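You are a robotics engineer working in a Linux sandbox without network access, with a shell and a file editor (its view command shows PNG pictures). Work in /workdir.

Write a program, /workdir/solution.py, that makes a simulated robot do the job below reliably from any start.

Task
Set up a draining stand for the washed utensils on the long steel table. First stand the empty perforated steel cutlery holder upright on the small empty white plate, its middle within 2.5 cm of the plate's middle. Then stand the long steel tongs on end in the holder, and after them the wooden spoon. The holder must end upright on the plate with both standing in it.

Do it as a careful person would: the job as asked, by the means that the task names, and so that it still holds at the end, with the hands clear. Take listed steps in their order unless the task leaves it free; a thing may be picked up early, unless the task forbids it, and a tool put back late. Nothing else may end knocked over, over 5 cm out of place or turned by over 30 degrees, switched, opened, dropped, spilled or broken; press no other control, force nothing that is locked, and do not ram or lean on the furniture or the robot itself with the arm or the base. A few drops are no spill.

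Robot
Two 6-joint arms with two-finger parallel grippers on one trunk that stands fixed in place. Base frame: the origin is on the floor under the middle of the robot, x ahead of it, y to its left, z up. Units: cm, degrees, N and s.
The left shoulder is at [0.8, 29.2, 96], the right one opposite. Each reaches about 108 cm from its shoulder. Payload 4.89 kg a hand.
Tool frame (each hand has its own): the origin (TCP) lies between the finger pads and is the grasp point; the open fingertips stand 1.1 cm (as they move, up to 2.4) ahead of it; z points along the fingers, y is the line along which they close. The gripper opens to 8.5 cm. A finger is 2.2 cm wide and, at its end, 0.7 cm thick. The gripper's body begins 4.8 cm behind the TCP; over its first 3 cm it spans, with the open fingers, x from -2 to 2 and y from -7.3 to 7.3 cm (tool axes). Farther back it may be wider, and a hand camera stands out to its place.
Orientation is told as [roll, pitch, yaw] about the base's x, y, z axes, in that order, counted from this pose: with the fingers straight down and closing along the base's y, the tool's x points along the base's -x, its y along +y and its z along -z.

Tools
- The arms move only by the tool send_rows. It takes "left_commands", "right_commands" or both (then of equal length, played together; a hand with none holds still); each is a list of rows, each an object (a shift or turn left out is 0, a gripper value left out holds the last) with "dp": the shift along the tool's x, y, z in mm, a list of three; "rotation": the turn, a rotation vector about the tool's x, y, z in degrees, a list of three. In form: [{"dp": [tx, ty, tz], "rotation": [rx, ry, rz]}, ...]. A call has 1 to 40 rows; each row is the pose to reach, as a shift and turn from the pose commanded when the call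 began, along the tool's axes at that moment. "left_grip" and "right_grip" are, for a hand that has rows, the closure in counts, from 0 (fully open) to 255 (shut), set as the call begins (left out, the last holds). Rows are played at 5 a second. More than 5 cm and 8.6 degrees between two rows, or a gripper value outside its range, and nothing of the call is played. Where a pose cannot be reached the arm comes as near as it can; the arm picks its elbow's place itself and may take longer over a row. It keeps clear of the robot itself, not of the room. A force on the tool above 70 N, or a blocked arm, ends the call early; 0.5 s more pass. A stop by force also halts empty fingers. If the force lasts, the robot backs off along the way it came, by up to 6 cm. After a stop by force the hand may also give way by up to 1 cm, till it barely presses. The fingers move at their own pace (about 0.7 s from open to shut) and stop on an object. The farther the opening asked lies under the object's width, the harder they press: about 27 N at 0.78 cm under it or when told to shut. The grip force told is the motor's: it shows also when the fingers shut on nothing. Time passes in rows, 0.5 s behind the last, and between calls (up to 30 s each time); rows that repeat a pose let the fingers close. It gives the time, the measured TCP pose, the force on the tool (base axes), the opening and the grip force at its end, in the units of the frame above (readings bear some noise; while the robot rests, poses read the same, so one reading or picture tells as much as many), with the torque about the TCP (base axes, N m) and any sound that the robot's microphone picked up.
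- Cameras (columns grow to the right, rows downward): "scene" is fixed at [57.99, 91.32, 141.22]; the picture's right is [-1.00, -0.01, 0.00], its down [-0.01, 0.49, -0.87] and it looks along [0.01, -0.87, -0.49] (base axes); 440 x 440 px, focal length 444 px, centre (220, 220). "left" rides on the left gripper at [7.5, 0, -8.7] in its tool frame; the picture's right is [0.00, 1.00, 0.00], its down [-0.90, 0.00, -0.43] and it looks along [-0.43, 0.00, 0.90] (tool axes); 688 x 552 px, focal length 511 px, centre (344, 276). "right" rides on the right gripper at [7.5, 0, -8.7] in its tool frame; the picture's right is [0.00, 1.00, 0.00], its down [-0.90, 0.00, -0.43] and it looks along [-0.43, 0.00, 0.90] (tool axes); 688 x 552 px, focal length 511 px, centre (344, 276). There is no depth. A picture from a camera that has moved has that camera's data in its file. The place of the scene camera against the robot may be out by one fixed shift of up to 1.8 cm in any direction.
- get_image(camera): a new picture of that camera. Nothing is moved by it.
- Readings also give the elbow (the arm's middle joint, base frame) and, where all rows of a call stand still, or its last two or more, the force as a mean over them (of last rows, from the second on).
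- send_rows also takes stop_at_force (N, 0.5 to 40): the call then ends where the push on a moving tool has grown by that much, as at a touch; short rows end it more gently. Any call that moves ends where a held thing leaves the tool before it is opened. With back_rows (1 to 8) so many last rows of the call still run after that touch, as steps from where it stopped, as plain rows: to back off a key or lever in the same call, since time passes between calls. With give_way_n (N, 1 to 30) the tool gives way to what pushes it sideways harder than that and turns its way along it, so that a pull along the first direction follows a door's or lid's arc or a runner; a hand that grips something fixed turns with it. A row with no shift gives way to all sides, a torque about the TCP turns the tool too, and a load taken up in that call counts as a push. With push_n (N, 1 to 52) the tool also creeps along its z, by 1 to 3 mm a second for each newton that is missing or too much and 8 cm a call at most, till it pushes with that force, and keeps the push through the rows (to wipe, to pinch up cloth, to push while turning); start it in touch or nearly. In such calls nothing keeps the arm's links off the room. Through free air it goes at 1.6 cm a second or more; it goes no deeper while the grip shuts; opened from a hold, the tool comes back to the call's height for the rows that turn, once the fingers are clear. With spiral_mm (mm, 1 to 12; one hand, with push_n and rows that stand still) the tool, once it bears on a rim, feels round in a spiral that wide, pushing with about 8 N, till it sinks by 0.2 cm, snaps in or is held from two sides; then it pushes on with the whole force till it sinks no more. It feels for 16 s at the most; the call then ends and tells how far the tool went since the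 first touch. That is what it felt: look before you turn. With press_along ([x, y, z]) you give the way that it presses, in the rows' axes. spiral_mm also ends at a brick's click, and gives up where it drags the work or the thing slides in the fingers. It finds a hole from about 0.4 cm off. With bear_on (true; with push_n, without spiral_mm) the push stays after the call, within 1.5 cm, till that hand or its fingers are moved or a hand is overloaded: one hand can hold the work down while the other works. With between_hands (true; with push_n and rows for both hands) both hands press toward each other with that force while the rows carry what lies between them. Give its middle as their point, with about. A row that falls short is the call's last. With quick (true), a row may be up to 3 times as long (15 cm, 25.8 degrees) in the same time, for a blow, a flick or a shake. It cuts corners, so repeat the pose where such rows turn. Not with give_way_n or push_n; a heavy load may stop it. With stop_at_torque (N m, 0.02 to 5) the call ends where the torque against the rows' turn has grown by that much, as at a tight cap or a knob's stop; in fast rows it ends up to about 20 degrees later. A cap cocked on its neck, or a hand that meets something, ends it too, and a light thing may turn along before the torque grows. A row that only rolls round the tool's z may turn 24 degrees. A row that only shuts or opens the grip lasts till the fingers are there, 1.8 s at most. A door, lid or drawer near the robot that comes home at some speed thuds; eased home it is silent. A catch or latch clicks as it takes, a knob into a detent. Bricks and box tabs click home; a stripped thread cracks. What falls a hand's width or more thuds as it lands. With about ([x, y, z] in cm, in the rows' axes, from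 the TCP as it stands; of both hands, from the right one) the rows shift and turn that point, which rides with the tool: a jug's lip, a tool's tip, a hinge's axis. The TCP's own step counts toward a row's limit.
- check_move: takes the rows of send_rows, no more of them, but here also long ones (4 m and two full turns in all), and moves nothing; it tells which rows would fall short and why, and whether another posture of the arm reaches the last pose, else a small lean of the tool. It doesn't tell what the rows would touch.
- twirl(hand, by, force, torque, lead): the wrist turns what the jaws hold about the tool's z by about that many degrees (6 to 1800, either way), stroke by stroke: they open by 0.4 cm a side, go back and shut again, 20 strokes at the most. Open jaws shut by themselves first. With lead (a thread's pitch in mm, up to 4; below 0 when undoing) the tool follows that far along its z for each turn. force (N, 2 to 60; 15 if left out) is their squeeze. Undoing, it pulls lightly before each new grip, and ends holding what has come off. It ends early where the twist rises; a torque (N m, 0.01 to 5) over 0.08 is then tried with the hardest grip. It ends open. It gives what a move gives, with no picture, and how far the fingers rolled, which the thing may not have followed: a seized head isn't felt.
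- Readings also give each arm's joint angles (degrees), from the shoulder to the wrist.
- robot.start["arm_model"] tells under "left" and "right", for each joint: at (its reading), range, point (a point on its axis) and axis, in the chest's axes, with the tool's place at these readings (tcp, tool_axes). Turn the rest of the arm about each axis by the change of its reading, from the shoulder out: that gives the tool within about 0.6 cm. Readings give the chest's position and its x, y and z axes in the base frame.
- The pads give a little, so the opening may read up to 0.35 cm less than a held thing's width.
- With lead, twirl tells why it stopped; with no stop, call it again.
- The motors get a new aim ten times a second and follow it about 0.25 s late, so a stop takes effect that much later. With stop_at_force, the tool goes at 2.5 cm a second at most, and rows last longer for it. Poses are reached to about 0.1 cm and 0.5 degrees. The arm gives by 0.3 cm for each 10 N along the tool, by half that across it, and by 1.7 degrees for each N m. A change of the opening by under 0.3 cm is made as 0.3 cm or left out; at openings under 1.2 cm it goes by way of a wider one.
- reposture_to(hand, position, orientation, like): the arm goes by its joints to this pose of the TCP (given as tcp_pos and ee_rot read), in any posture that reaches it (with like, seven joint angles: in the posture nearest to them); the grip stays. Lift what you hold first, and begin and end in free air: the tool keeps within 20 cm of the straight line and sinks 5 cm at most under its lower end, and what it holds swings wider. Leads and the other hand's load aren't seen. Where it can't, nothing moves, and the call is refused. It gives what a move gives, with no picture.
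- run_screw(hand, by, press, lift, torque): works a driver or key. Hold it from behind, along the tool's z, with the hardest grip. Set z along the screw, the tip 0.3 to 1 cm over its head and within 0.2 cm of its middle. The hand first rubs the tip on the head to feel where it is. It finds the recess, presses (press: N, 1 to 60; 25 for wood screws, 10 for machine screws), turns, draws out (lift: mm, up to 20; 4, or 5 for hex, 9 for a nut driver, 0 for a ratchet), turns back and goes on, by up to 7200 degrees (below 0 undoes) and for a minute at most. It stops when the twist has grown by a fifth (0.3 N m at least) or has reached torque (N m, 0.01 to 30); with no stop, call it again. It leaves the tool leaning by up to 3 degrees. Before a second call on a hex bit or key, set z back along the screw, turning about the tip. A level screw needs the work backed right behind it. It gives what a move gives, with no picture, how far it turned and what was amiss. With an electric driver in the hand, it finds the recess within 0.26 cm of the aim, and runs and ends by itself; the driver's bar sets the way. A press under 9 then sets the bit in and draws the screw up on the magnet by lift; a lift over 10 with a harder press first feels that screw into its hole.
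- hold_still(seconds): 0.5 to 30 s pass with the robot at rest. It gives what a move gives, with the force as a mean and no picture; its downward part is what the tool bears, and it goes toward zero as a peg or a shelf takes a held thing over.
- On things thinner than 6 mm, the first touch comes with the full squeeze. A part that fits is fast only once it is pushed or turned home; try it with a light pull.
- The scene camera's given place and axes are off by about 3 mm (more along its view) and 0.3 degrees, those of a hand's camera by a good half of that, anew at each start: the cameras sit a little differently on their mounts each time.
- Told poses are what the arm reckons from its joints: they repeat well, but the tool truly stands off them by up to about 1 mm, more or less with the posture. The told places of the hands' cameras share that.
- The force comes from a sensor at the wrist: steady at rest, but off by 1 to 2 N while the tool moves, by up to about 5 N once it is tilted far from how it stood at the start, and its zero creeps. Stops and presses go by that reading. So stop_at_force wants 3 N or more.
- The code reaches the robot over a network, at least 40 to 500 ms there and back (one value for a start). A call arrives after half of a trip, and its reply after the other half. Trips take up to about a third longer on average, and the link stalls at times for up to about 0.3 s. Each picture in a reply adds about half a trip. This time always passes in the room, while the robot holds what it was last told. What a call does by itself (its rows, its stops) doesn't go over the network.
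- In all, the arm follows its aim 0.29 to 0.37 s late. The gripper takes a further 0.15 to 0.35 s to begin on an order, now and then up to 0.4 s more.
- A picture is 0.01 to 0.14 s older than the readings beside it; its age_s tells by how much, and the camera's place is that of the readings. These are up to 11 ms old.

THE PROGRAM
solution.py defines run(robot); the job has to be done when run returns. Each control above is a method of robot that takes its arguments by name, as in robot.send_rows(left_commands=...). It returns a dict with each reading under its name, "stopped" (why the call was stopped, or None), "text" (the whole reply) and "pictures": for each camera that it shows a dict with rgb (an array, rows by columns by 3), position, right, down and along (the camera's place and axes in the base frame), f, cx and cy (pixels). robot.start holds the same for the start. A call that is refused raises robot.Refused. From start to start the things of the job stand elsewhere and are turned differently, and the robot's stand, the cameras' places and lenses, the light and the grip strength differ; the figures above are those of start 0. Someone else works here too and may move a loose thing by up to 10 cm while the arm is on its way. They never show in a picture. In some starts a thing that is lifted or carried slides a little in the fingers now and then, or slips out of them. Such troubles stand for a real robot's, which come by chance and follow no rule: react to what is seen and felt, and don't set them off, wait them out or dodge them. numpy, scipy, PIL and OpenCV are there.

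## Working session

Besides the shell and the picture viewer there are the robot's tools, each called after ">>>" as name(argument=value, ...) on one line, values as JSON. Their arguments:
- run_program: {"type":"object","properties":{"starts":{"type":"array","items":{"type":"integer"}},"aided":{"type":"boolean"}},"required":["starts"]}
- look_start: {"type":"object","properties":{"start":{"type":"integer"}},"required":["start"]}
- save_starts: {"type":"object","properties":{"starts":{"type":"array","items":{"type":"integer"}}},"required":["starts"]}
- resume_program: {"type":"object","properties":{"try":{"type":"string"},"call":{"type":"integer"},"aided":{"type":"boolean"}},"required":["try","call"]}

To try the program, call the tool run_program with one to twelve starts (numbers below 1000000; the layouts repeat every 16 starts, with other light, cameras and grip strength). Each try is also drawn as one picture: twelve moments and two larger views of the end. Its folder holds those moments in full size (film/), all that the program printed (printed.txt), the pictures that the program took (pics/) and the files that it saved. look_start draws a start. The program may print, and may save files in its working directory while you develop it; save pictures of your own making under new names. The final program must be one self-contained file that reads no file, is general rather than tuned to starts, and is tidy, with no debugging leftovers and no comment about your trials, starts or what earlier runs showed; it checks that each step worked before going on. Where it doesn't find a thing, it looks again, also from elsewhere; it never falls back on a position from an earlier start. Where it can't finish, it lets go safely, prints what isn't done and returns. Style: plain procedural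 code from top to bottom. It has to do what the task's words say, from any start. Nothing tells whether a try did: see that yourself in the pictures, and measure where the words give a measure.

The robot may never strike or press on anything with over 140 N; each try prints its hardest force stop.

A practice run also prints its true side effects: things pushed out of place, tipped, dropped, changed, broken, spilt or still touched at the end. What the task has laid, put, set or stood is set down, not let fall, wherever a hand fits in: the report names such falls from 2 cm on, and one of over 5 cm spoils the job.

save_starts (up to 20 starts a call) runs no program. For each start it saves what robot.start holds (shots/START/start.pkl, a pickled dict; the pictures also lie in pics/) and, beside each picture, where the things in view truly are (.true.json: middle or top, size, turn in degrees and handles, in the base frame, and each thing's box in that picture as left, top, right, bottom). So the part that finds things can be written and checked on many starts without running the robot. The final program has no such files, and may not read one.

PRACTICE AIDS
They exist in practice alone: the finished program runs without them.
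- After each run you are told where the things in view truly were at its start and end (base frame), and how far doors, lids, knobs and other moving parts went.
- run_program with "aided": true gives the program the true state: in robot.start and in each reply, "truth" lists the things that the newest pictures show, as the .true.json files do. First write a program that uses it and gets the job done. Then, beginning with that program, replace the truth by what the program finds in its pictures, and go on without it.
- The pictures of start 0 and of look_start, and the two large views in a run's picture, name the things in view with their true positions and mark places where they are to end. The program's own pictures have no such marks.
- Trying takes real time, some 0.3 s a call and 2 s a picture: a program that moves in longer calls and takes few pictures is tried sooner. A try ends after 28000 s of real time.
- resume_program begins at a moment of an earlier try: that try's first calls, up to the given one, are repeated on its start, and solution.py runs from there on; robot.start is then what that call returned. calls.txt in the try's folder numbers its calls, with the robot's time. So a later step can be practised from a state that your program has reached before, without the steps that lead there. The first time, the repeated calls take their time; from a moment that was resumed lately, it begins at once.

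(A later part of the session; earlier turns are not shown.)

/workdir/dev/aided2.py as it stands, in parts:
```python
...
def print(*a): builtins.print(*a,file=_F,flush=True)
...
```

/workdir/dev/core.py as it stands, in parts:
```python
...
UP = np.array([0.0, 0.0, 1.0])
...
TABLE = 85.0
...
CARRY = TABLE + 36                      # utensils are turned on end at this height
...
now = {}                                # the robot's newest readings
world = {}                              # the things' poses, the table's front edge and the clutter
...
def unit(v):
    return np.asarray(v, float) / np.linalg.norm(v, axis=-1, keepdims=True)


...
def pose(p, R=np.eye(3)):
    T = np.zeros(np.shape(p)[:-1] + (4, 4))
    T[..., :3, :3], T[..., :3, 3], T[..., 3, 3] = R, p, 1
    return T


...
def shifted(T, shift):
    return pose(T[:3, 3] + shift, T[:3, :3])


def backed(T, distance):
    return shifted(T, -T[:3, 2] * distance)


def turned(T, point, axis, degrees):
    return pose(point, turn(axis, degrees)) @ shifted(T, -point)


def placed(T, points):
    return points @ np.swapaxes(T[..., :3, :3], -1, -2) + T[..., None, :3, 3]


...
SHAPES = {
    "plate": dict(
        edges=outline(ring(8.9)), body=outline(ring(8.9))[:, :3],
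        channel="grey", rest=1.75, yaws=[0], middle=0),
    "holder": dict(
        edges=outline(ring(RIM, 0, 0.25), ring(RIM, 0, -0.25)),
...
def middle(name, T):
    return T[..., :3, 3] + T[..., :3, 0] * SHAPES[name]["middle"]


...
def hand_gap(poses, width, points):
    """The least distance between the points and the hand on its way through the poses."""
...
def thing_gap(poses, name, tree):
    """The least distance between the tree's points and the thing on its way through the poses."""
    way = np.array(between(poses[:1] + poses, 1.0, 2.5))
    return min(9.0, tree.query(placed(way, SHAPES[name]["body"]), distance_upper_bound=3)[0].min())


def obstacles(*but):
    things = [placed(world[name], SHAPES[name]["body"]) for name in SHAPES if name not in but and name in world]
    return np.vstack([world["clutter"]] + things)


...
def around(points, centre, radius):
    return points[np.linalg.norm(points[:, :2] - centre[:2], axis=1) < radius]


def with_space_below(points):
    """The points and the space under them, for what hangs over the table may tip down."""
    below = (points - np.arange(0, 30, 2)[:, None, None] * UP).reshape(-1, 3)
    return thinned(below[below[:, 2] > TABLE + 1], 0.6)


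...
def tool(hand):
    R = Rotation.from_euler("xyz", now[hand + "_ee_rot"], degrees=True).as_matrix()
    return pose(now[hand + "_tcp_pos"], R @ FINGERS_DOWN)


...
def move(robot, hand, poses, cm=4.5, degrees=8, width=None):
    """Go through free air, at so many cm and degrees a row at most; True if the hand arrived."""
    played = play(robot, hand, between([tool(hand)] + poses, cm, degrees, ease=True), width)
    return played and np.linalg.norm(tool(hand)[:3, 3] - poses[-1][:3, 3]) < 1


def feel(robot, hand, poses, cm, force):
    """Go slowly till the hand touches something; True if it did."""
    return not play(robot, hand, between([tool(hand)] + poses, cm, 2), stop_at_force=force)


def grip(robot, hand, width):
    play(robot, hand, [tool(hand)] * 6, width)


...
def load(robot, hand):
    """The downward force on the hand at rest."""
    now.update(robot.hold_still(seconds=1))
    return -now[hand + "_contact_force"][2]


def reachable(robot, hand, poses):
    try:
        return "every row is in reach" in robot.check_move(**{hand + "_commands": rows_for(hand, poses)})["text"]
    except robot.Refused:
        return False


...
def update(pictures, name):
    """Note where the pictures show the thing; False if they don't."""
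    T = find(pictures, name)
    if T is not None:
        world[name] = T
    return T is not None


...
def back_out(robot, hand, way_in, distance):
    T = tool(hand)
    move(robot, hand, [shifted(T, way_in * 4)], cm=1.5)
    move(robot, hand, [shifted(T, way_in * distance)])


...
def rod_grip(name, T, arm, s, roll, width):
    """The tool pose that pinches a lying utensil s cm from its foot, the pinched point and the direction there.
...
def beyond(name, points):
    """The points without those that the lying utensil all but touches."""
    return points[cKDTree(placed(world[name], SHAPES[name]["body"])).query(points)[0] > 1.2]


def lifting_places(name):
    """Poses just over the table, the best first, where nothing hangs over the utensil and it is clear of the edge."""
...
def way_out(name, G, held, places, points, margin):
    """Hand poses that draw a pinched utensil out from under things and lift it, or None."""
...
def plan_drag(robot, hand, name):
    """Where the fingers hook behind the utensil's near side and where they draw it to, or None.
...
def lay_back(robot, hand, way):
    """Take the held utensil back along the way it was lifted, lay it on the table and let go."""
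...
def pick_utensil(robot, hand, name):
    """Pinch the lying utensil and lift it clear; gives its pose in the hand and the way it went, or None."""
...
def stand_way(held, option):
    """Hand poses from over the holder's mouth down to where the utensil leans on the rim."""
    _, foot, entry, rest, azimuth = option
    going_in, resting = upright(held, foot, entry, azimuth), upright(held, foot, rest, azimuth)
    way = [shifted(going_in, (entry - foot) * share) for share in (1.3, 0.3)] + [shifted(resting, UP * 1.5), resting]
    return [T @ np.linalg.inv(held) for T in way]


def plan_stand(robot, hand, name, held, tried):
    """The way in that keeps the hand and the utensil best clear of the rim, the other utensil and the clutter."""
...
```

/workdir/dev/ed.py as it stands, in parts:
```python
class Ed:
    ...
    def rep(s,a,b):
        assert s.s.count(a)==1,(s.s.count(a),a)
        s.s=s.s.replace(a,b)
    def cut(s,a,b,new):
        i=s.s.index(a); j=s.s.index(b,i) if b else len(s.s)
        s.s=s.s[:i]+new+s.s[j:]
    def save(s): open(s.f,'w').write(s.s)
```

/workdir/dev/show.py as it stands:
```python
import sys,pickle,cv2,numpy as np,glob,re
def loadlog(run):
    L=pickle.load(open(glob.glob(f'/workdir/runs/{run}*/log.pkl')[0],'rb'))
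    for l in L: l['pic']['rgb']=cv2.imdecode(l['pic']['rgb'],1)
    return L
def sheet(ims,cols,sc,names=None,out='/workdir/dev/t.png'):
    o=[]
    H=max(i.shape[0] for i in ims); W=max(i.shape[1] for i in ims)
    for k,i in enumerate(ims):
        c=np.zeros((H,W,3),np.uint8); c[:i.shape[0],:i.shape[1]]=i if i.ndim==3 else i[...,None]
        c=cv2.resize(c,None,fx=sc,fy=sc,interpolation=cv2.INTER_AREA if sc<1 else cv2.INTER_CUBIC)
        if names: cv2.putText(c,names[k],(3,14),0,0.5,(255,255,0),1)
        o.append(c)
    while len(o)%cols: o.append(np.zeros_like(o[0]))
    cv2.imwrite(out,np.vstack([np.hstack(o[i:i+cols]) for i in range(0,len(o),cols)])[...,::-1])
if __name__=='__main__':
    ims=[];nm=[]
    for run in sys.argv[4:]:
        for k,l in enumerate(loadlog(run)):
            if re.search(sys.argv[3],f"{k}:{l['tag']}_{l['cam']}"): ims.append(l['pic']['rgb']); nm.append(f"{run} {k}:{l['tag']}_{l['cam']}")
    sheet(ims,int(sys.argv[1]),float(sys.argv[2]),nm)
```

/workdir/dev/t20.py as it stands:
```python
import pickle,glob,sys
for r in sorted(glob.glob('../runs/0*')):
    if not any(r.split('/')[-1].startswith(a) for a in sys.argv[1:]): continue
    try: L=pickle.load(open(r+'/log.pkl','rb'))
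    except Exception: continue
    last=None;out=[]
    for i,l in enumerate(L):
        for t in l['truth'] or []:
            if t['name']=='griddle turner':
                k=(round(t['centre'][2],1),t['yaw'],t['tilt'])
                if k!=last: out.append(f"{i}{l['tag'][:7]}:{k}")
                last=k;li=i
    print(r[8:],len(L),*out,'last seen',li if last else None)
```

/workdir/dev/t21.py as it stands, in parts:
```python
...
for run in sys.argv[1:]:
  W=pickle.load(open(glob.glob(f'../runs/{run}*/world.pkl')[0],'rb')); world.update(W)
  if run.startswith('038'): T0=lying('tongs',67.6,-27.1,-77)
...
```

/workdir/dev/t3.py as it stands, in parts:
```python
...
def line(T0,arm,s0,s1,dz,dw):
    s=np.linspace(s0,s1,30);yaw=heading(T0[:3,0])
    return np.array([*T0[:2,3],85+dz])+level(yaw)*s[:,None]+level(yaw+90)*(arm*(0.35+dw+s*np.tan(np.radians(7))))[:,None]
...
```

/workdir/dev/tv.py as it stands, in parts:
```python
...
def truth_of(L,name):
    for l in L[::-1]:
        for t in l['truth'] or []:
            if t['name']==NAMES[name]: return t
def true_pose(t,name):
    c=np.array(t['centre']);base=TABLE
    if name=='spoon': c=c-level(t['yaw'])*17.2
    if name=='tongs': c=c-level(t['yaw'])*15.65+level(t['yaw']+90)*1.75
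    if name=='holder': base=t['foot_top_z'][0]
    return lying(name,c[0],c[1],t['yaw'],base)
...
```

```bash
cd /workdir; grep -l "left the tool" runs/*/out.txt | tr '\n' ' '; echo; for f in $(grep -l "left the tool" runs/*/out.txt); do echo $f; grep -B3 "left the tool" $f | grep -v "^  pic" | cut -c1-150; done | head -80; ls runs/049_start75/pics runs/047_start75/pics | head -20; cat dev/pics.py
```

```text
runs/006_start1/out.txt runs/006_start6/out.txt runs/007_start1/out.txt runs/029_start37/out.txt runs/029_start39/out.txt runs/032_start43/out.txt runs/032_start44/out.txt runs/039_start60/out.txt runs/045_start60/out.txt runs/048_start76/out.txt 
runs/006_start1/out.txt
  shot tongs_grip right [('tongs', [74.3, -42.7, 86.4], -77.0, 8)]
t=72.3 right [73.96, -46.51, 91.09] err 0.04 0.1 F [-1.7, -0.5, -0.6] T [-0.02, -0.18, -0.05] w 0.24 36.7 q [-22.8, 29.8, 0.0, 88.8, 115.7, 68.7, 59.4
  shot tongs_lift right [('tongs', [74.3, -42.7, 89.4], -77.0, 8)]
   STOP right stopped in row 5 (right hand): the held thing left the tool; the commanded pose is now the measured one
runs/006_start6/out.txt
  shot tongs_pre right [('tongs', [64.4, -47.7, 86.3], -77.0, 0)]
t=68.5 right [63.93, -51.55, 88.14] err 0.02 0.0 F [0.1, -0.7, 0.9] T [-0.04, 0.03, 0.07] w 0.25 30.7 q [-31.3, 21.9, 0.0, 105.3, 120.6, 69.2, 50.2]
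  shot tongs_grip right [('tongs', [64.3, -47.7, 86.4], -77.0, 7)]
   STOP right stopped in row 5 (right hand): the held thing left the tool; the commanded pose is now the measured one
runs/007_start1/out.txt
73.7 [('long tongs', [74.3, -42.7, 89.3], -77.0, 8), ('tongs arm', [79.1, -44.1, 89.7], None, None)]
t=74.8 right [73.96, -46.55, 92.07] err 0.05 0.0 F [-1.2, -0.6, -0.2] T [0.0, -0.09, -0.02] w 0.24 37.1 q [-22.8, 29.2, 0.0, 88.2, 114.5, 68.7, 59.4]
74.8 [('long tongs', [74.3, -42.7, 90.3], -77.0, 8), ('tongs arm', [79.1, -44.0, 90.7], None, None)]
   STOP right stopped in row 2 (right hand): the held thing left the tool; the commanded pose is now the measured one
runs/029_start37/out.txt
  reach_down['left', 'spoon'] -> True cpu 0.3 ([76.9, 43.8, 85.8], -85.0, 0, [85.0, 86.6])
t=223.8 l [76.47, 40.68, 88.36] [16.0, 19.5, -79.5] w 1.52 F [0.6, -0.6, 1.6]    
t=225.0 l [76.47, 40.67, 90.65] [16.0, 19.5, -79.6] w 1.52 F [1.2, -0.6, 0.1]    
t=228.5 l [76.57, 40.66, 110.82] [15.7, 19.3, -79.7] w 0.0 F [0.1, -0.3, 1.2]   STOP stopped in row 15 (left hand): the held thing left the tool; the 
runs/029_start39/out.txt
  fit['tongs'] -> [<[ 62.63 -26.81  85.8 ] x[ 0.23 -0.97  0.  ]>,[0.54]] cpu 0.1 ([64.4, -42.7, 86.3], -77.0, 0, [85.0, 87.6])
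  reach_down['right', 'tongs'] -> True cpu 0.4 ([64.4, -42.7, 86.3], -77.0, 0, [85.0, 87.6])
t=117.1 r [63.88, -46.22, 88.21] [16.3, 19.1, -78.3] w 0.24 F [-1.2, -0.5, -0.3]    
t=118.6 r [60.94, -43.55, 90.58] [16.1, 19.6, -72.3] w 0.0 F [-1.5, -0.1, 0.1]   STOP stopped in row 4 (right hand): the held thing left the tool; the
--
  reach_down['right', 'tongs'] -> True cpu 0.3 ([65.0, -41.6, 86.3], -70.0, 0, [85.0, 87.6])
t=153.1 r [65.36, -48.14, 88.24] [16.0, 19.6, -71.8] w 0.24 F [-1.5, -0.3, 0.5]    
t=154.6 r [61.46, -46.08, 90.51] [15.8, 19.0, -73.6] w 0.24 F [-1.5, 0.4, -0.9]    
t=157.1 r [61.45, -46.08, 101.83] [16.1, 19.1, -73.5] w 0.0 F [-1.8, -0.3, 0.8]   STOP stopped in row 10 (right hand): the held thing left the tool; t
runs/032_start43/out.txt
  reach_down['left', 'spoon'] -> True cpu 0.2 ([71.4, 39.9, 85.8], -115.0, 0, [85.0, 86.6])
t=272.4 l [70.0, 37.21, 87.71] [-0.3, 20.3, -115.6] w 1.58 F [0.8, 1.4, -1.0]    
t=273.7 l [70.67, 37.07, 90.17] [0.1, 19.7, -113.1] w 1.58 F [1.1, 0.5, -2.1]    
t=276.1 l [70.66, 37.06, 97.73] [0.2, 19.7, -113.1] w 0.0 F [1.3, 0.8, -1.0]   STOP stopped in row 8 (left hand): the held thing left the tool; the co
--
  reach_down['left', 'spoon'] -> True cpu 0.2 ([71.9, 39.8, 85.8], -113.0, 0, [85.0, 86.6])
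t=315.1 l [70.6, 37.19, 87.73] [0.4, 20.1, -113.0] w 1.58 F [1.1, 1.0, -0.9]    
t=316.4 l [70.75, 37.12, 90.13] [-0.1, 19.7, -113.6] w 1.58 F [0.9, 0.8, -1.8]    
t=318.6 l [70.74, 37.1, 96.17] [0.0, 19.8, -113.6] w 0.0 F [0.9, 1.4, -1.1]   STOP stopped in row 7 (left hand): the held thing left the tool; the com
runs/032_start44/out.txt
  fit['tongs'] -> [<[ 67.55 -27.55  85.8 ] x[ 0.23 -0.97  0.  ]>,[0.53]] cpu 0.1 ([69.4, -42.7, 86.3], -77.0, 0, [85.0, 87.6])
  reach_down['right', 'tongs'] -> True cpu 0.3 ([69.4, -42.7, 86.3], -77.0, 0, [85.0, 87.6])
t=132.3 r [68.49, -46.35, 88.25] [16.4, 19.5, -78.5] w 0.23 F [0.7, -0.5, 2.1]    
t=133.9 r [66.91, -42.19, 90.48] [15.7, 19.0, -80.7] w 0.0 F [0.2, -0.8, 1.1]   STOP stopped in row 4 (right hand): the held thing left the tool; the 
runs/039_start60/out.txt
t=58.0 l [83.36, 35.96, 102.65] [-4.7, -25.1, -6.3] w 0.8 F [0.8, 0.1, -1.0]    
  reachable['left'] -> True cpu 0.0
t=59.9 l [76.41, 35.99, 102.63] [-4.8, -25.3, -6.2] w 0.0 F [1.3, 0.2, 0.8]   STOP stopped in row 7 (left hand): the held thing left the tool; the com
runs/045_start60/out.txt
  reach_down['right', 'tongs'] -> True cpu 0.4 ([66.8, -36.6, 86.3], -81.0, 0, [85.0, 87.6])
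t=303.3 r [66.23, -40.14, 88.16] [10.6, 19.9, -83.9] w 0.24 F [0.4, 0.0, 0.5]    
    TRUTH [('long tong', [66.8, -36.6, 86.4], -81.0, 10), ('griddle t', [76.3, -45.7, 95.8], -74.0, 29)]
t=304.9 r [67.12, -42.15, 90.47] [10.6, 19.8, -82.3] w 0.0 F [0.0, 0.5, 0.1]   STOP stopped in row 3 (right hand): the held thing left the tool; the c
runs/048_start76/out.txt
 [  0.93   0.07   0.36 -42.24]
 [  0.33   0.26  -0.91  90.5 ]
 [  0.     0.     0.     1.  ]] 0.23
t=165.4 r [66.51, -42.23, 99.86] [16.2, 19.4, -80.6] w 0.0 F [-0.1, -0.6, -0.8]   STOP stopped in row 9 (right hand): the held thing left the tool; th
--
right joints allow a turn about the tool's z of: [110.0, -230.0]
chest position: [0.01, -0.0, 96.02]
chest axes: [[1.0, 0.0, -0.0001], [0.0, 1.0, 0.0001], [0.0001, -0.0001, 1.0]]
stopped in row 9 (right hand): the held thing left the tool; the commanded pose is now the measured one
runs/047_start75/pics:
000_left.json
000_left.png
000_right.json
000_right.png
000_scene.json
000_scene.png
002_right.json
002_right.png
004_right.json
004_right.png
007_right.json
007_right.png
009_right.json
009_right.png
011_right.json
011_right.png
014_right.json
014_right.png
016_right.json
import sys,glob,cv2
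from show import sheet
cols,sc,run=int(sys.argv[1]),float(sys.argv[2]),sys.argv[3]
fs=[f for k in sys.argv[4:] for f in sorted(glob.glob(f'/workdir/runs/{run}/pics/{k}*.png')+glob.glob(f'/workdir/runs/{run}/film/*_{k}.png'))]
sheet([cv2.imread(f)[...,::-1].copy() for f in fs],cols,sc,[f.split('/')[-1] for f in fs])
```

View /workdir/runs/047_start75/film.png

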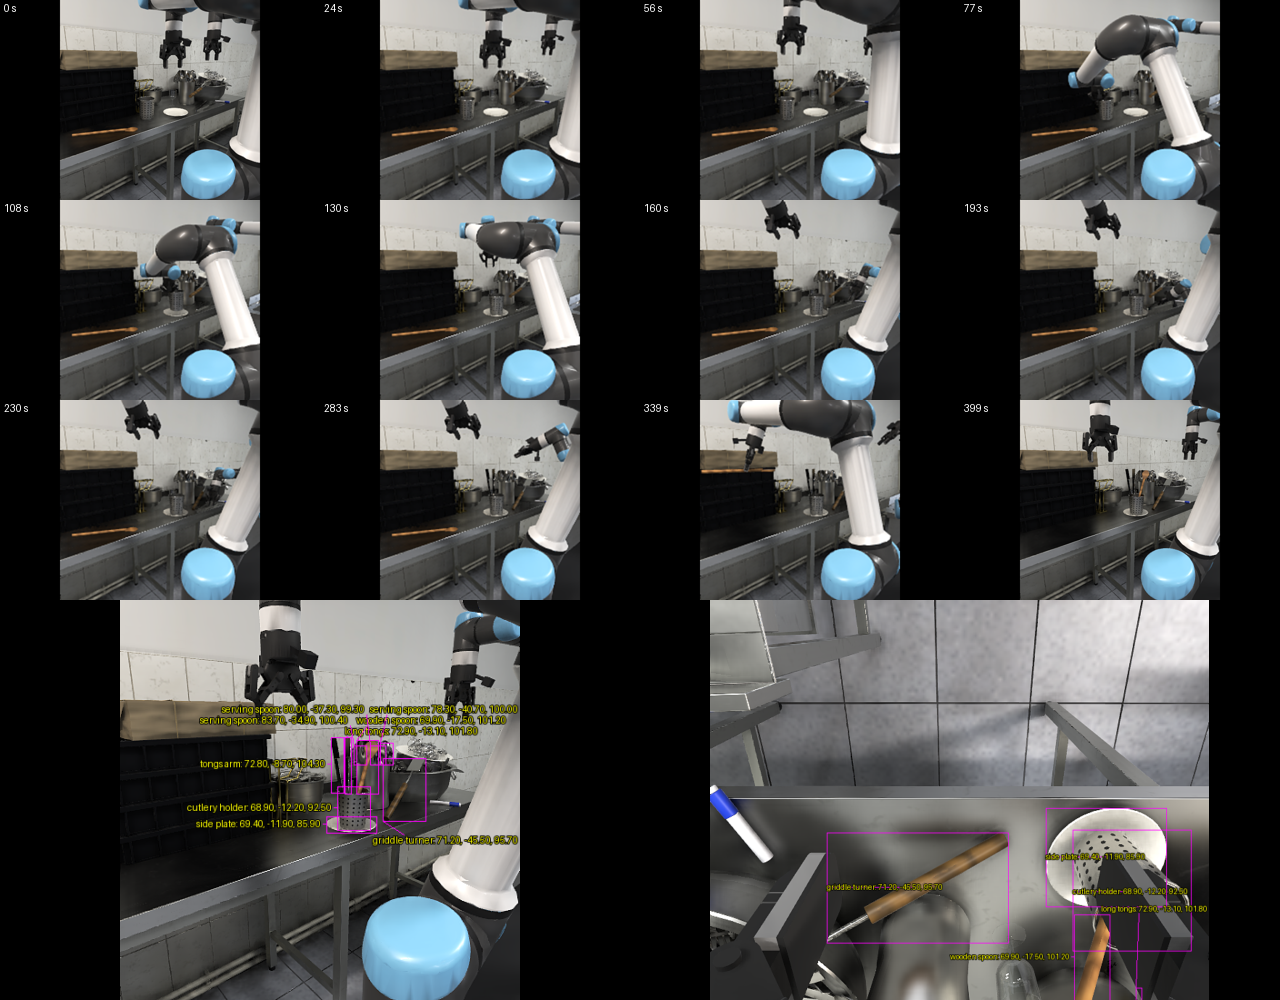

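```bash
cd /workdir/dev; sed -i "s/l\['tag'\]\[:7\]/l.get('tag','')[:7]/" t20.py; python3 t20.py 0 | grep -v "last seen None" | cut -c1-300 | tail -50
```

```text
012_start32 63 1survey:(99.4, -75.0, 9) 30locate:(99.4, -74.0, 9) 35locate:(96.2, -67.0, 26) 39reach_d:(96.2, -67.0, 25) 44reach_d:(96.2, -68.0, 25) 48inspect:(95.5, -74.0, 27) last seen 62
015_start32 54 1survey:(99.4, -75.0, 9) 33locate:(99.4, -74.0, 9) 38locate:(95.7, -79.0, 28) last seen 53
015_start33 42 5survey:(99.4, -75.0, 9) 33inspect:(99.4, -74.0, 9) last seen 41
015_start34 39 5survey:(99.4, -75.0, 9) 28put_in:(99.4, -74.0, 9) last seen 38
029_start32 42 1survey:(99.4, -75.0, 9) 32inspect:(99.4, -74.0, 9) last seen 41
029_start35 45 1survey:(99.4, -75.0, 9) 35inspect:(99.4, -74.0, 9) last seen 44
029_start36 42 5survey:(99.4, -75.0, 9) 32inspect:(99.4, -74.0, 9) last seen 41
029_start37 51 5survey:(99.4, -75.0, 9) 35put_in:(99.4, -74.0, 9) last seen 50
029_start38 43 5survey:(99.4, -75.0, 9) 32put_in:(99.4, -74.0, 9) last seen 42
029_start39 52 1survey:(99.4, -75.0, 9) 28locate:(99.4, -74.0, 9) 33locate:(95.7, -73.0, 27) last seen 51
031_start32 36 1survey:(99.4, -74.0, 9) 20locate:(95.8, -74.0, 29) last seen 35
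032_start40 42 1survey:(99.4, -75.0, 9) 31put_in:(99.4, -74.0, 9) last seen 41
032_start41 45 5survey:(99.4, -75.0, 9) 32put_in:(99.4, -74.0, 9) last seen 44
032_start42 42 5survey:(99.4, -75.0, 9) 32inspect:(99.4, -74.0, 9) last seen 41
032_start43 65 1survey:(99.4, -75.0, 9) 44put_in:(99.4, -74.0, 9) last seen 64
032_start44 57 1survey:(99.4, -75.0, 9) 37locate:(99.4, -74.0, 9) 44inspect:(95.8, -74.0, 30) last seen 56
032_start45 54 5survey:(99.4, -75.0, 9) 41inspect:(99.4, -74.0, 9) last seen 53
032_start46 51 1survey:(99.4, -75.0, 9) 40put_in:(99.4, -74.0, 9) last seen 50
032_start47 45 1survey:(99.4, -75.0, 9) 35inspect:(99.4, -74.0, 9) last seen 44
033_start40 55 1survey:(99.4, -75.0, 9) last seen 54
033_start41 59 5survey:(99.4, -75.0, 9) last seen 58
033_start43 56 1survey:(99.4, -75.0, 9) last seen 55
033_start44 45 1survey:(99.4, -75.0, 9) last seen 44
033_start45 30 5survey:(99.4, -75.0, 9) last seen 29
033_start47 50 1survey:(99.4, -75.0, 9) last seen 49
034_start40 32 1survey:(99.4, -75.0, 9) last seen 31
034_start41 32 5survey:(99.4, -75.0, 9) last seen 31
034_start43 31 1survey:(99.4, -75.0, 9) last seen 30
034_start44 28 1survey:(99.4, -75.0, 9) last seen 27
034_start45 26 5survey:(99.4, -75.0, 9) last seen 25
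034_start47 26 1survey:(99.4, -75.0, 9) last seen 25
038_start60 26 1survey:(99.4, -74.0, 9) 21locate:(96.2, -71.0, 28) last seen 25
039_start32 42 1survey:(99.4, -75.0, 9) 32inspect:(99.4, -74.0, 9) last seen 41
039_start59 42 1survey:(99.4, -75.0, 9) 31put_in:(99.4, -74.0, 9) last seen 41
039_start60 53 1survey:(99.4, -75.0, 9) 43inspect:(99.4, -74.0, 9) last seen 52
039_start61 42 5survey:(99.4, -75.0, 9) 33inspect:(99.4, -74.0, 9) last seen 41
041_start50 23 5survey:(99.4, -75.0, 9) last seen 22
041_start51 23 1survey:(99.4, -75.0, 9) last seen 22
041_start52 23 5survey:(99.4, -75.0, 9) last seen 22
041_start53 26 5survey:(99.4, -75.0, 9) last seen 25
041_start54 26 5survey:(99.4, -75.0, 9) last seen 25
041_start55 29 1survey:(99.4, -75.0, 9) last seen 28
041_start60 30 1survey:(99.4, -75.0, 9) last seen 29
041_start61 26 5survey:(99.4, -75.0, 9) last seen 25
042_start61 13 0inspect:(99.4, -75.0, 9) last seen 12
043_start60 36 1survey:(99.4, -74.0, 9) last seen 35
044_start32 26 1survey:(99.4, -74.0, 9) 21locate:(95.8, -74.0, 29) last seen 25
045_start60 47 1survey:(99.4, -74.0, 9) 37locate:(95.8, -74.0, 29) last seen 46
048_start76 1 0_run:(99.4, -74.0, 9) last seen 0
049_start75 1 0_run:(95.7, -73.0, 28) last seen 0
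```

```bash
cd /workdir; grep -h -i "griddle" runs/04[2-5]*/out.txt | cut -c1-200 | head -70; ls start0/pics
```

```text
    TRUTH [('long tong', [74.7, -36.4, 86.3], -88.0, 0), ('griddle t', [77.2, -44.5, 99.4], -74.0, 9)]
    TRUTH [('long tong', [74.7, -36.4, 86.3], -88.0, 0), ('griddle t', [77.2, -44.5, 99.4], -74.0, 9)]
    TRUTH [('long tong', [74.7, -36.4, 86.3], -88.0, 0), ('griddle t', [77.2, -44.5, 99.4], -74.0, 9)]
    TRUTH [('long tong', [74.7, -36.4, 86.3], -88.0, 0), ('griddle t', [77.2, -44.5, 99.4], -74.0, 9)]
    TRUTH [('long tong', [74.7, -36.4, 86.3], -88.0, 0), ('griddle t', [77.2, -44.5, 99.4], -74.0, 9)]
    TRUTH [('long tong', [74.7, -36.4, 86.3], -88.0, 0), ('griddle t', [77.2, -44.5, 99.4], -74.0, 9)]
    TRUTH [('long tong', [74.7, -36.4, 86.3], -88.0, 0), ('griddle t', [77.2, -44.5, 99.4], -74.0, 9)]
    TRUTH [('long tong', [74.7, -36.4, 86.3], -88.0, 0), ('griddle t', [77.2, -44.5, 99.4], -74.0, 9)]
    TRUTH [('long tong', [74.7, -36.4, 86.3], -88.0, 0), ('griddle t', [77.2, -44.5, 99.4], -74.0, 9)]
    TRUTH [('long tong', [74.7, -36.4, 86.3], -88.0, 0), ('griddle t', [77.2, -44.5, 99.4], -74.0, 9)]
    TRUTH [('long tong', [74.7, -36.4, 86.3], -88.0, 0), ('griddle t', [77.2, -44.5, 99.4], -74.0, 9)]
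    TRUTH [('long tong', [74.7, -36.4, 86.3], -88.0, 0), ('griddle t', [77.2, -44.5, 99.4], -74.0, 9)]
    TRUTH [('long tong', [74.7, -36.4, 86.3], -88.0, 0), ('griddle t', [77.2, -44.5, 99.4], -74.0, 9)]
    TRUTH [('long tong', [74.7, -36.4, 86.3], -88.0, 0), ('griddle t', [77.2, -44.5, 99.4], -74.0, 9)]
    TRUTH [('long tong', [74.7, -36.4, 86.3], -88.0, 0), ('griddle t', [77.2, -44.5, 99.4], -74.0, 9)]
    TRUTH [('long tong', [74.7, -36.4, 86.3], -88.0, 0), ('griddle t', [77.2, -44.5, 99.4], -74.0, 9)]
    TRUTH [('long tong', [74.7, -36.4, 86.3], -88.0, 0), ('griddle t', [77.2, -44.5, 99.4], -74.0, 9)]
    TRUTH [('long tong', [74.7, -36.4, 86.3], -88.0, 0), ('griddle t', [77.2, -44.5, 99.4], -74.0, 9)]
    TRUTH [('long tong', [74.7, -36.4, 86.3], -88.0, 0), ('griddle t', [77.2, -44.5, 99.4], -74.0, 9)]
    TRUTH [('long tong', [74.7, -36.4, 86.3], -88.0, 0), ('griddle t', [77.2, -44.5, 99.4], -74.0, 9)]
    TRUTH [('long tong', [74.7, -36.4, 86.3], -88.0, 0), ('griddle t', [77.2, -44.5, 99.4], -74.0, 9)]
    TRUTH [('long tong', [74.7, -36.4, 86.3], -88.0, 0), ('griddle t', [77.2, -44.5, 99.4], -74.0, 9)]
    TRUTH [('long tong', [74.7, -36.4, 86.3], -88.0, 0), ('griddle t', [77.2, -44.5, 99.4], -74.0, 9)]
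    TRUTH [('long tong', [74.7, -36.4, 86.3], -88.0, 0), ('griddle t', [77.2, -44.5, 99.4], -74.0, 9)]
    TRUTH [('long tong', [74.7, -36.4, 86.3], -88.0, 0), ('griddle t', [77.2, -44.5, 99.4], -74.0, 9)]
    TRUTH [('long tong', [74.7, -36.4, 86.3], -88.0, 0), ('griddle t', [77.2, -44.5, 99.4], -74.0, 9)]
    TRUTH [('long tong', [74.7, -36.4, 86.3], -88.0, 0), ('griddle t', [77.2, -44.5, 99.4], -74.0, 9)]
    TRUTH [('long tong', [74.7, -36.4, 86.3], -88.0, 0), ('griddle t', [77.2, -44.5, 99.4], -74.0, 9)]
    TRUTH [('long tong', [74.7, -36.4, 86.3], -88.0, 0), ('griddle t', [77.2, -44.5, 99.4], -74.0, 9)]
    TRUTH [('long tong', [74.7, -36.4, 86.3], -88.0, 0), ('griddle t', [77.2, -44.5, 99.4], -74.0, 9)]
    TRUTH [('long tong', [74.7, -36.4, 86.3], -88.0, 0), ('griddle t', [77.2, -44.5, 99.4], -74.0, 9)]
    TRUTH [('long tong', [74.7, -36.4, 86.3], -88.0, 0), ('griddle t', [77.2, -44.5, 99.4], -74.0, 9)]
    TRUTH [('long tong', [74.7, -36.4, 86.3], -88.0, 0), ('griddle t', [77.2, -44.5, 99.4], -74.0, 9)]
    TRUTH [('long tong', [74.7, -36.4, 86.3], -88.0, 0), ('griddle t', [77.2, -44.5, 99.4], -74.0, 9)]
    TRUTH [('long tong', [74.7, -36.4, 86.3], -88.0, 0), ('griddle t', [77.2, -44.5, 99.4], -74.0, 9)]
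    TRUTH [('long tong', [74.7, -36.4, 86.3], -88.0, 0), ('griddle t', [77.2, -44.5, 99.4], -74.0, 9)]
    TRUTH [('long tong', [74.7, -36.4, 86.3], -88.0, 0), ('griddle t', [77.2, -44.5, 99.4], -74.0, 9)]
    TRUTH [('long tong', [74.7, -36.4, 86.3], -88.0, 0), ('griddle t', [77.2, -44.5, 99.4], -74.0, 9)]
    TRUTH [('long tong', [74.7, -36.4, 86.3], -88.0, 0), ('griddle t', [77.2, -44.5, 99.4], -74.0, 9)]
    TRUTH [('long tong', [74.7, -36.4, 86.3], -88.0, 0), ('griddle t', [77.2, -44.5, 99.4], -74.0, 9)]
    TRUTH [('long tong', [73.1, -37.2, 86.3], -85.0, 0), ('griddle t', [77.2, -44.5, 99.4], -74.0, 9)]
    TRUTH [('long tong', [73.1, -37.2, 86.3], -85.0, 0), ('griddle t', [77.2, -44.5, 99.4], -74.0, 9)]
    TRUTH [('long tong', [73.1, -37.2, 86.3], -85.0, 0), ('griddle t', [77.2, -44.5, 99.4], -74.0, 9)]
    TRUTH [('long tong', [73.1, -37.2, 86.3], -85.0, 0), ('griddle t', [77.2, -44.5, 99.4], -74.0, 9)]
    TRUTH [('long tong', [73.1, -37.2, 86.3], -85.0, 0), ('griddle t', [77.2, -44.5, 99.4], -74.0, 9)]
    TRUTH [('long tong', [73.1, -37.2, 86.3], -85.0, 0), ('griddle t', [77.2, -44.5, 99.4], -74.0, 9)]
    TRUTH [('long tong', [73.1, -37.2, 86.3], -85.0, 0), ('griddle t', [77.2, -44.5, 99.4], -74.0, 9)]
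    TRUTH [('long tong', [73.1, -37.2, 86.3], -85.0, 0), ('griddle t', [77.2, -44.5, 99.4], -74.0, 9)]
    TRUTH [('long tong', [66.9, -37.4, 86.3], -78.0, 0), ('griddle t', [77.2, -44.5, 99.3], -74.0, 9)]
    TRUTH [('long tong', [66.9, -37.4, 86.3], -78.0, 0), ('griddle t', [76.4, -45.7, 95.8], -74.0, 29)]
    TRUTH [('long tong', [66.9, -37.4, 86.3], -78.0, 0), ('griddle t', [76.4, -45.7, 95.8], -74.0, 29)]
    TRUTH [('long tong', [66.9, -37.4, 86.3], -78.0, 0), ('griddle t', [76.4, -45.7, 95.8], -74.0, 29)]
    TRUTH [('long tong', [66.9, -37.4, 86.3], -78.0, 0), ('griddle t', [76.4, -45.7, 95.8], -74.0, 29)]
    TRUTH [('long tong', [66.9, -37.4, 86.3], -78.0, 0), ('griddle t', [76.4, -45.7, 95.8], -74.0, 29)]
    TRUTH [('long tong', [66.9, -37.4, 86.3], -78.0, 0), ('griddle t', [76.4, -45.7, 95.8], -74.0, 29)]
    TRUTH [('long tong', [66.9, -37.4, 86.3], -78.0, 0), ('griddle t', [76.4, -45.7, 95.8], -74.0, 29)]
    TRUTH [('long tong', [66.9, -37.4, 86.3], -78.0, 0), ('griddle t', [76.4, -45.7, 95.8], -74.0, 29)]
    TRUTH [('long tong', [66.9, -37.4, 86.3], -78.0, 0), ('griddle t', [76.4, -45.7, 95.8], -74.0, 29)]
    TRUTH [('long tong', [66.9, -37.4, 86.3], -78.0, 0), ('griddle t', [76.4, -45.7, 95.8], -74.0, 29)]
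    TRUTH [('long tong', [66.9, -37.4, 86.3], -78.0, 0), ('griddle t', [76.4, -45.7, 95.8], -74.0, 29)]
    TRUTH [('long tong', [66.8, -37.4, 86.4], -78.0, 15), ('griddle t', [76.4, -45.7, 95.8], -74.0, 29)]
    TRUTH [('long tong', [67.2, -39.4, 88.7], -80.0, 14), ('griddle t', [76.4, -45.7, 95.8], -74.0, 29)]
    TRUTH [('long tong', [67.2, -39.4, 119.2], -81.0, 14), ('griddle t', [76.4, -45.7, 95.8], -74.0, 29)]
    TRUTH [('long tong', [74.7, -36.4, 86.3], -88.0, 0), ('griddle t', [77.2, -44.5, 99.4], -74.0, 9)]
    TRUTH [('long tong', [74.7, -36.4, 86.3], -88.0, 0), ('griddle t', [77.2, -44.5, 99.4], -74.0, 9)]
    TRUTH [('long tong', [74.7, -36.4, 86.3], -88.0, 0), ('griddle t', [77.2, -44.5, 99.4], -74.0, 9)]
    TRUTH [('long tong', [74.7, -36.4, 86.3], -88.0, 0), ('griddle t', [77.2, -44.5, 99.4], -74.0, 9)]
    TRUTH [('long tong', [74.7, -36.4, 86.3], -88.0, 0), ('griddle t', [77.2, -44.5, 99.4], -74.0, 9)]
    TRUTH [('long tong', [74.7, -36.4, 86.3], -88.0, 0), ('griddle t', [77.2, -44.5, 99.4], -74.0, 9)]
    TRUTH [('long tong', [74.7, -36.4, 86.3], -88.0, 0), ('griddle t', [77.2, -44.5, 99.4], -74.0, 9)]
000_left.json
000_left.png
000_right.json
000_right.png
000_scene.json
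000_scene.png
```

```bash
cd /workdir/dev; cat tv.py; cat ed.py; cat show.py | head -30; cat > t22.py <<'E'
from tv import *
import pickle,glob,sys
run=sys.argv[1]
W=pickle.load(open(glob.glob(f'../runs/{run}*/world.pkl')[0],'rb'))
L=loadlog(run);k=[i for i,l in enumerate(L) if l['tag']=='locate'][0];world.update(L[k]['world']);world['clutter']=W['clutter']
world['tongs']=true_pose(truth_of(L[:10],'tongs'),'tongs')
im=np.zeros((60*9,135*9,3),np.uint8)
P=obstacles();P=P[np.argsort(P[:,2])]
col=cv2.applyColorMap(np.clip((P[:,2]-85)*11,0,255).astype(np.uint8)[:,None],cv2.COLORMAP_JET)[:,0]
for p,c in zip(P,col): cv2.circle(im,(int((55-p[1])*9),int((110-p[0])*9)),2,c.tolist(),-1)
cv2.line(im,(0,int((110-world['edge'])*9)),(2000,int((110-world['edge'])*9)),(255,255,255))
for y in range(-80,55,10): cv2.putText(im,str(y),(int((55-y)*9),530),0,0.4,(255,255,255))
for x in range(60,110,10): cv2.putText(im,str(x),(0,int((110-x)*9)),0,0.4,(255,255,255))
cv2.imwrite('t.png',im)
E
python3 t22.py 032_start40
```

```text
import sys,time
from show import *
import core
from core import *
np.set_printoptions(precision=2,suppress=True,linewidth=200)
NAMES={'plate':'side plate','holder':'cutlery holder','tongs':'long tongs','spoon':'wooden spoon'}
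def pic_of(l): return prepared(l['pic'],l['tools'][l['cam']],l['widths'][l['cam']])
def pics_of(L): return [pic_of(l) for l in L]
def truth_of(L,name):
    for l in L[::-1]:
        for t in l['truth'] or []:
            if t['name']==NAMES[name]: return t
def true_pose(t,name):
    c=np.array(t['centre']);base=TABLE
    if name=='spoon': c=c-level(t['yaw'])*17.2
    if name=='tongs': c=c-level(t['yaw'])*15.65+level(t['yaw']+90)*1.75
    if name=='holder': base=t['foot_top_z'][0]
    return lying(name,c[0],c[1],t['yaw'],base)
def draw(pic,name,T,col=(255,0,0),im=None):
    e=SHAPES[name]['edges'];P=placed(T,e[:,:3]);Q=placed(T,e[:,:3]+0.1*e[:,4:])
    u,v,s=project(pic,P);u2,v2,_=project(pic,Q);t=(u2-u)+1j*(v2-v);t/=abs(t)
    n=1j*t*e[:,3]*s
    im=pic['rgb'].copy() if im is None else im
    for a,b in zip(u+n.real,v+n.imag):
        if abs(a)<2000 and abs(b)<2000: cv2.circle(im,(int(round(a)),int(round(b))),1,col,-1)
    return im
class Ed:
    def __init__(s,f='core.py'): s.f=f; s.s=open(f).read()
    def rep(s,a,b):
        assert s.s.count(a)==1,(s.s.count(a),a)
        s.s=s.s.replace(a,b)
    def cut(s,a,b,new):
        i=s.s.index(a); j=s.s.index(b,i) if b else len(s.s)
        s.s=s.s[:i]+new+s.s[j:]
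    def save(s): open(s.f,'w').write(s.s)
import sys,pickle,cv2,numpy as np,glob,re
def loadlog(run):
    L=pickle.load(open(glob.glob(f'/workdir/runs/{run}*/log.pkl')[0],'rb'))
    for l in L: l['pic']['rgb']=cv2.imdecode(l['pic']['rgb'],1)
    return L
def sheet(ims,cols,sc,names=None,out='/workdir/dev/t.png'):
    o=[]
    H=max(i.shape[0] for i in ims); W=max(i.shape[1] for i in ims)
    for k,i in enumerate(ims):
        c=np.zeros((H,W,3),np.uint8); c[:i.shape[0],:i.shape[1]]=i if i.ndim==3 else i[...,None]
        c=cv2.resize(c,None,fx=sc,fy=sc,interpolation=cv2.INTER_AREA if sc<1 else cv2.INTER_CUBIC)
        if names: cv2.putText(c,names[k],(3,14),0,0.5,(255,255,0),1)
        o.append(c)
    while len(o)%cols: o.append(np.zeros_like(o[0]))
    cv2.imwrite(out,np.vstack([np.hstack(o[i:i+cols]) for i in range(0,len(o),cols)])[...,::-1])
if __name__=='__main__':
    ims=[];nm=[]
    for run in sys.argv[4:]:
        for k,l in enumerate(loadlog(run)):
            if re.search(sys.argv[3],f"{k}:{l['tag']}_{l['cam']}"): ims.append(l['pic']['rgb']); nm.append(f"{run} {k}:{l['tag']}_{l['cam']}")
    sheet(ims,int(sys.argv[1]),float(sys.argv[2]),nm)
```

View /workdir/dev/t.png

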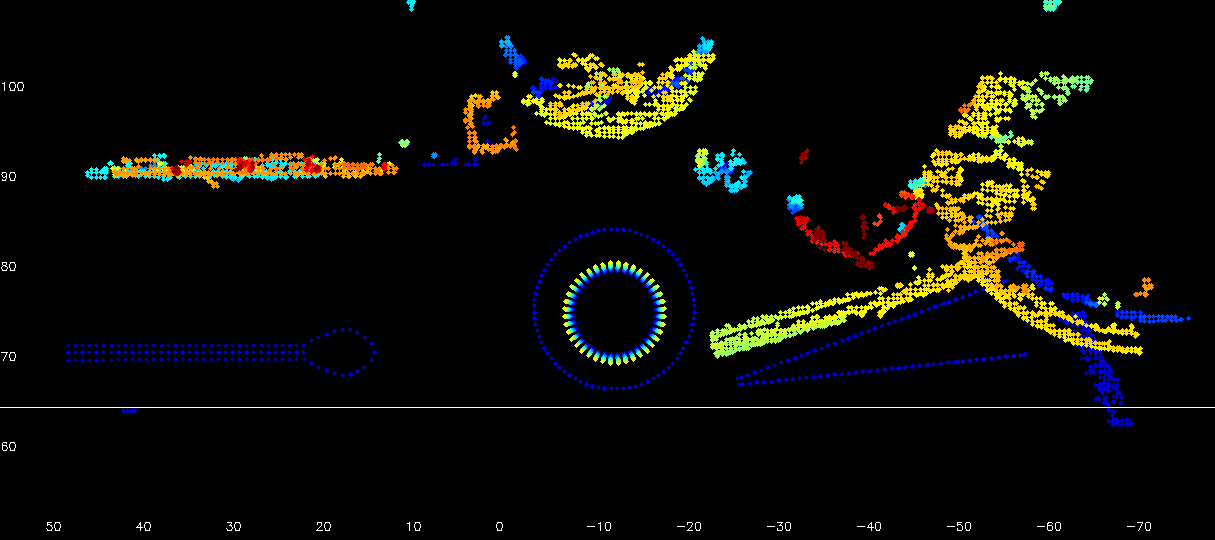

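```bash
cd /workdir/dev; cat > e.py <<'E'
from ed import Ed
e=Ed()
e.cut('def lifting_places(name):','def way_out(','''def lifting_places(name, T):
    """Poses near T, the best first, where nothing hangs over the utensil and it is well in from the table's edge."""
    points = obstacles(name)
    overhead = cKDTree(points[points[:, 2] > TABLE + 2.5, :2])
    dx, dy, yaw = np.mgrid[-12:6.1:0.5, -10:12.1:1, -20:21:2].reshape(3, -1)
    spin = Rotation.from_rotvec(yaw[:, None] * UP, degrees=True).as_matrix()
    places = pose(middle(name, T) + np.stack([dx, dy, 0 * dx], -1), spin) @ shifted(T, -middle(name, T))
    body = SHAPES[name]["body"][::2]
    spots = placed(places, body)[..., :2]
    gaps = np.minimum(overhead.query(spots, distance_upper_bound=4)[0], 4)
    foot_in, top_in = [spots[:, end, 0].min(1) - world["edge"] for end in (body[:, 0] < 2, body[:, 0] > 24)]
    cost = 0.15 * np.hypot(dx, dy) + 0.02 * abs(yaw) - 5 * np.minimum(gaps.min(1), 1.7) - 2 * gaps.mean(1)
    cost += 2 * np.maximum(0, 1.5 - foot_in) + 2 * np.maximum(0, 4 - top_in)
    cost += 0.7 * np.maximum(0, world["edge"] + 11 - middle(name, places)[:, 0])
    order = [k for k in np.argsort(cost) if gaps[k].min() > 1 and top_in[k] > 0]
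    return [places[order[k]] for k in np.unique(np.geomspace(1, 3000, 30).astype(int)) - 1 if k < len(order)]


''')
e.cut('def way_out(','def plan_drag(','''def way_out(name, G, held, places, points, margin):
    """Hand poses that draw a pinched utensil out from under things and lift it, or None."""
    tree = cKDTree(beyond(name, obstacles(name)))
    for place in places:
        L = place @ np.linalg.inv(held)
        way = [shifted(G, UP * 1.2), L, shifted(L, UP * (CARRY - L[2, 3]))]
        if thing_gap([P @ held for P in way], name, tree) > margin / 2 and hand_gap(way, 1, points) > margin:
            return way
    return None


def plan_pick(robot, hand, name, margin):
    """A grip on the lying utensil and a way out for it that keep the hand so far from all else, or None.

    Tongs that are pinched by their near arm are rolled on edge, so that they rise well in from the table's edge.
    """
    T = world[name]
    points = with_space_below(around(obstacles(name), middle(name, T), 38))
    best, width, arms = (18.5, 2.4, (-1, 1)) if name == "tongs" else (19.5, 3.6, (0,))
    for arm, on_edge in [(arm, ON_EDGE) for arm in arms if arm * T[0, 1] < 0] + [(arm, 0) for arm in arms]:
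        options = []
        for s, roll in itertools.product((0, 1.5, -1.5, 3), (0, 5, -5, 10, -10, 15, -15)):
            G, point, along = rod_grip(name, T, arm, best + s, roll, width)
            gap = hand_gap([backed(G, 30), G], width, points)
            if gap > margin:
                held = np.linalg.inv(shifted(G, UP * 0.15)) @ turned(T, point, along, roll)
                options.append((0.5 * abs(s) + 0.15 * abs(roll) - 1.5 * min(gap, 2.5), len(options), G, held))
        raised = shifted(turned(T, point, along, -arm * on_edge), UP * (3.5 if on_edge else 2.5))
        places = lifting_places(name, raised) if options else []
        for _, _, G, held in sorted(options)[:6]:
            way = way_out(name, G, held, places, points, margin)
            if way and reachable(robot, hand, [backed(G, 30), G] + way):
                return G, width, held, way
    return None


''')
e.cut('def lay_back(','def pick_utensil(','''def lay_back(robot, hand, way):
    """Take the held utensil back along the way it was lifted, lay it on the table and let go."""
    move(robot, hand, [way[2]], cm=3, degrees=6)
    if not feel(robot, hand, [way[1]], 0.5, 5) and move(robot, hand, [way[0]], cm=1, degrees=4):
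        feel(robot, hand, [shifted(way[0], -UP * 2)], 0.12, 4)
    grip(robot, hand, now[hand + "_gripper_width"] + 1.5)
    back_out(robot, hand, -tool(hand)[:3, 2], 25)


''')
e.rep('''CENTRED = 2.2 ''','''ON_EDGE = 60.0                          # how far the tongs are rolled before they are lifted
CENTRED = 2.2 ''')
e.save()
E
python3 e.py; cat > t23.py <<'E'
from tv import *
import pickle,glob,sys
run=sys.argv[1]
W=pickle.load(open(glob.glob(f'../runs/{run}*/world.pkl')[0],'rb'))
L=loadlog(run);k=[i for i,l in enumerate(L) if l['tag']=='locate'][0];world.update(L[k]['world']);world['clutter']=W['clutter']
now['arm_model']={'left':{'point':[[6.,42.,0.]]},'right':{'point':[[6.,-42.,0.]]}}
T0=true_pose(truth_of(L[:10],'tongs'),'tongs'); sh=np.array([T0[0,3]-67.6,T0[1,3]+27.1,0]); print(sh,world['edge'])
core.reachable=lambda *a:True
a,b=np.array([70.6,-27.5,86.2])+sh,np.array([76.2,-45.4,95.7])+sh
H=cKDTree(a+np.linspace(0,1.3,80)[:,None]*(b-a))
def tg(T): return H.query(placed(T,SHAPES['tongs']['body']))[0].min()-1.2
def desc(p):
    U=p[3][1]@p[2]; B=placed(U,SHAPES['tongs']['body']); e=world['edge']
    o=plan_stand(None,'right','tongs',p[2],[]); s=''
    if o is not None:
        w=[p[3][2],shifted(stand_way(p[2],o)[0],UP*2)]
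        s=f"sweep {thing_gap([P@p[2] for P in w],'tongs',cKDTree(obstacles('tongs'))):.1f} {hand_gap(w,1,obstacles('tongs')):.1f}"
    return f"roll {np.degrees(np.arcsin(p[0][2,1])):.0f}>{np.degrees(np.arcsin(p[3][1][2,1])):.0f} hg {hand_gap([backed(p[0],30),p[0]]+p[3],2.4,H.data)-1.2:.1f} com {middle('tongs',U)[0]-e:.1f} foot {U[0,3]-e:.1f},{U[1,3]-sh[1]:.1f} out {B[:,0].min()-e:.1f} tg {min(tg(shifted(U,UP*z)) for z in range(12)):.1f} gap {thing_gap([P@p[2] for P in p[3]],'tongs',cKDTree(beyond('tongs',obstacles('tongs')))):.1f} {s}"
for dx,dy,yaw in [(0,0,0),(5.3,6.1,-11),(7,3,-10),(4,8,-12),(6,7,8),(-1.7,3,-6),(3.4,6.7,-8),(0,8,0),(0,8,-12),(2,6,10),(2,9,5),(4,4,-12),(1,5,-5),(-2,8,-6),(-2,-4,-10)][:int(sys.argv[2])]:
    world['tongs']=shifted(turned(T0,middle('tongs',T0),UP,yaw),[dx,dy,0]);t=time.time()
    p=plan_pick(None,'right','tongs',1.4);s=''
    if p: s=desc(p)
    else:
        d=plan_drag(None,'right','tongs')
        if d:
            world['tongs']=d[1]@np.linalg.inv(shifted(d[0],-unit(d[0][:3,2]*[1,1,0])*0.7))@world['tongs'];p=plan_pick(None,'right','tongs',1.4)
            s=f"drag then {p and desc(p)}"
        else: s='none; 0.9: %s'%bool(plan_pick(None,'right','tongs',0.9))
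    print(dx,dy,yaw,s,'%.1fs'%(time.time()-t))
E
python3 t23.py 032_start40 20; for r in 032_start41 032_start42 032_start44 039_start59 039_start61; do python3 t23.py $r 1; done
```

```text
[-0.02  0.04  0.  ] 64.75
0 0 0 roll 15>60 hg 1.0 com 5.4 foot 2.1,-24.2 out 1.3 tg 1.2 gap 2.0 sweep 9.0 9.0 1.5s
5.3 6.1 -11 none; 0.9: False 4.8s
7 3 -10 none; 0.9: False 5.7s
4 8 -12 none; 0.9: False 4.1s
6 7 8 none; 0.9: False 5.7s
-1.7 3 -6 roll 0>60 hg 1.0 com 5.7 foot 2.4,-24.1 out 1.6 tg 0.9 gap 1.7 sweep 9.0 9.0 1.3s
3.4 6.7 -8 none; 0.9: False 4.0s
0 8 0 drag then roll 10>60 hg 1.2 com 5.8 foot 2.8,-24.1 out 2.0 tg 0.8 gap 1.6 sweep 9.0 9.0 3.3s
0 8 -12 roll 15>60 hg 0.9 com 5.4 foot 2.1,-24.0 out 1.3 tg 1.2 gap 1.0 sweep 9.0 9.0 1.3s
2 6 10 drag then roll 5>60 hg 0.9 com 5.8 foot 2.8,-24.1 out 2.0 tg 0.8 gap 1.6 sweep 9.0 9.0 3.7s
2 9 5 drag then roll 10>60 hg 1.0 com 5.8 foot 2.8,-24.1 out 2.0 tg 0.8 gap 1.6 sweep 9.0 9.0 3.1s
4 4 -12 drag then roll 5>60 hg 1.3 com 5.8 foot 2.8,-24.1 out 2.0 tg 0.8 gap 1.6 sweep 9.0 9.0 3.0s
1 5 -5 drag then roll 5>60 hg 1.1 com 5.8 foot 2.8,-24.1 out 2.0 tg 0.8 gap 1.6 sweep 9.0 9.0 2.7s
-2 8 -6 roll 15>60 hg 1.6 com 5.4 foot 2.1,-24.1 out 1.3 tg 1.2 gap 1.1 sweep 9.0 9.0 1.0s
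-2 -4 -10 roll 0>60 hg 3.1 com 5.4 foot 2.1,-25.0 out 1.3 tg 1.4 gap 1.3 sweep 9.0 9.0 1.0s
[-5.02 -4.96  0.  ] 59.25
0 0 0 roll 15>60 hg 1.0 com 5.9 foot 2.6,-24.2 out 1.8 tg 1.2 gap 1.6 sweep 9.0 9.0 1.4s
[-0.02 -4.96  0.  ] 64.25
0 0 0 roll 15>60 hg 1.0 com 5.9 foot 2.6,-24.2 out 1.8 tg 1.2 gap 1.7 sweep 9.0 9.0 1.3s
[-0.02  0.04  0.  ] 64.75
0 0 0 roll 15>60 hg 1.0 com 5.4 foot 2.1,-24.2 out 1.3 tg 1.2 gap 1.5 sweep 9.0 9.0 1.2s
[-5.02  0.04  0.  ] 59.75
0 0 0 roll 15>60 hg 1.0 com 5.4 foot 2.1,-24.2 out 1.3 tg 1.2 gap 1.7 sweep 9.0 9.0 1.3s
[4.98 0.04 0.  ] 69.75
0 0 0 roll 15>60 hg 1.0 com 5.4 foot 2.7,-24.1 out 1.8 tg 1.2 gap 1.6 sweep 9.0 9.0 1.2s
```

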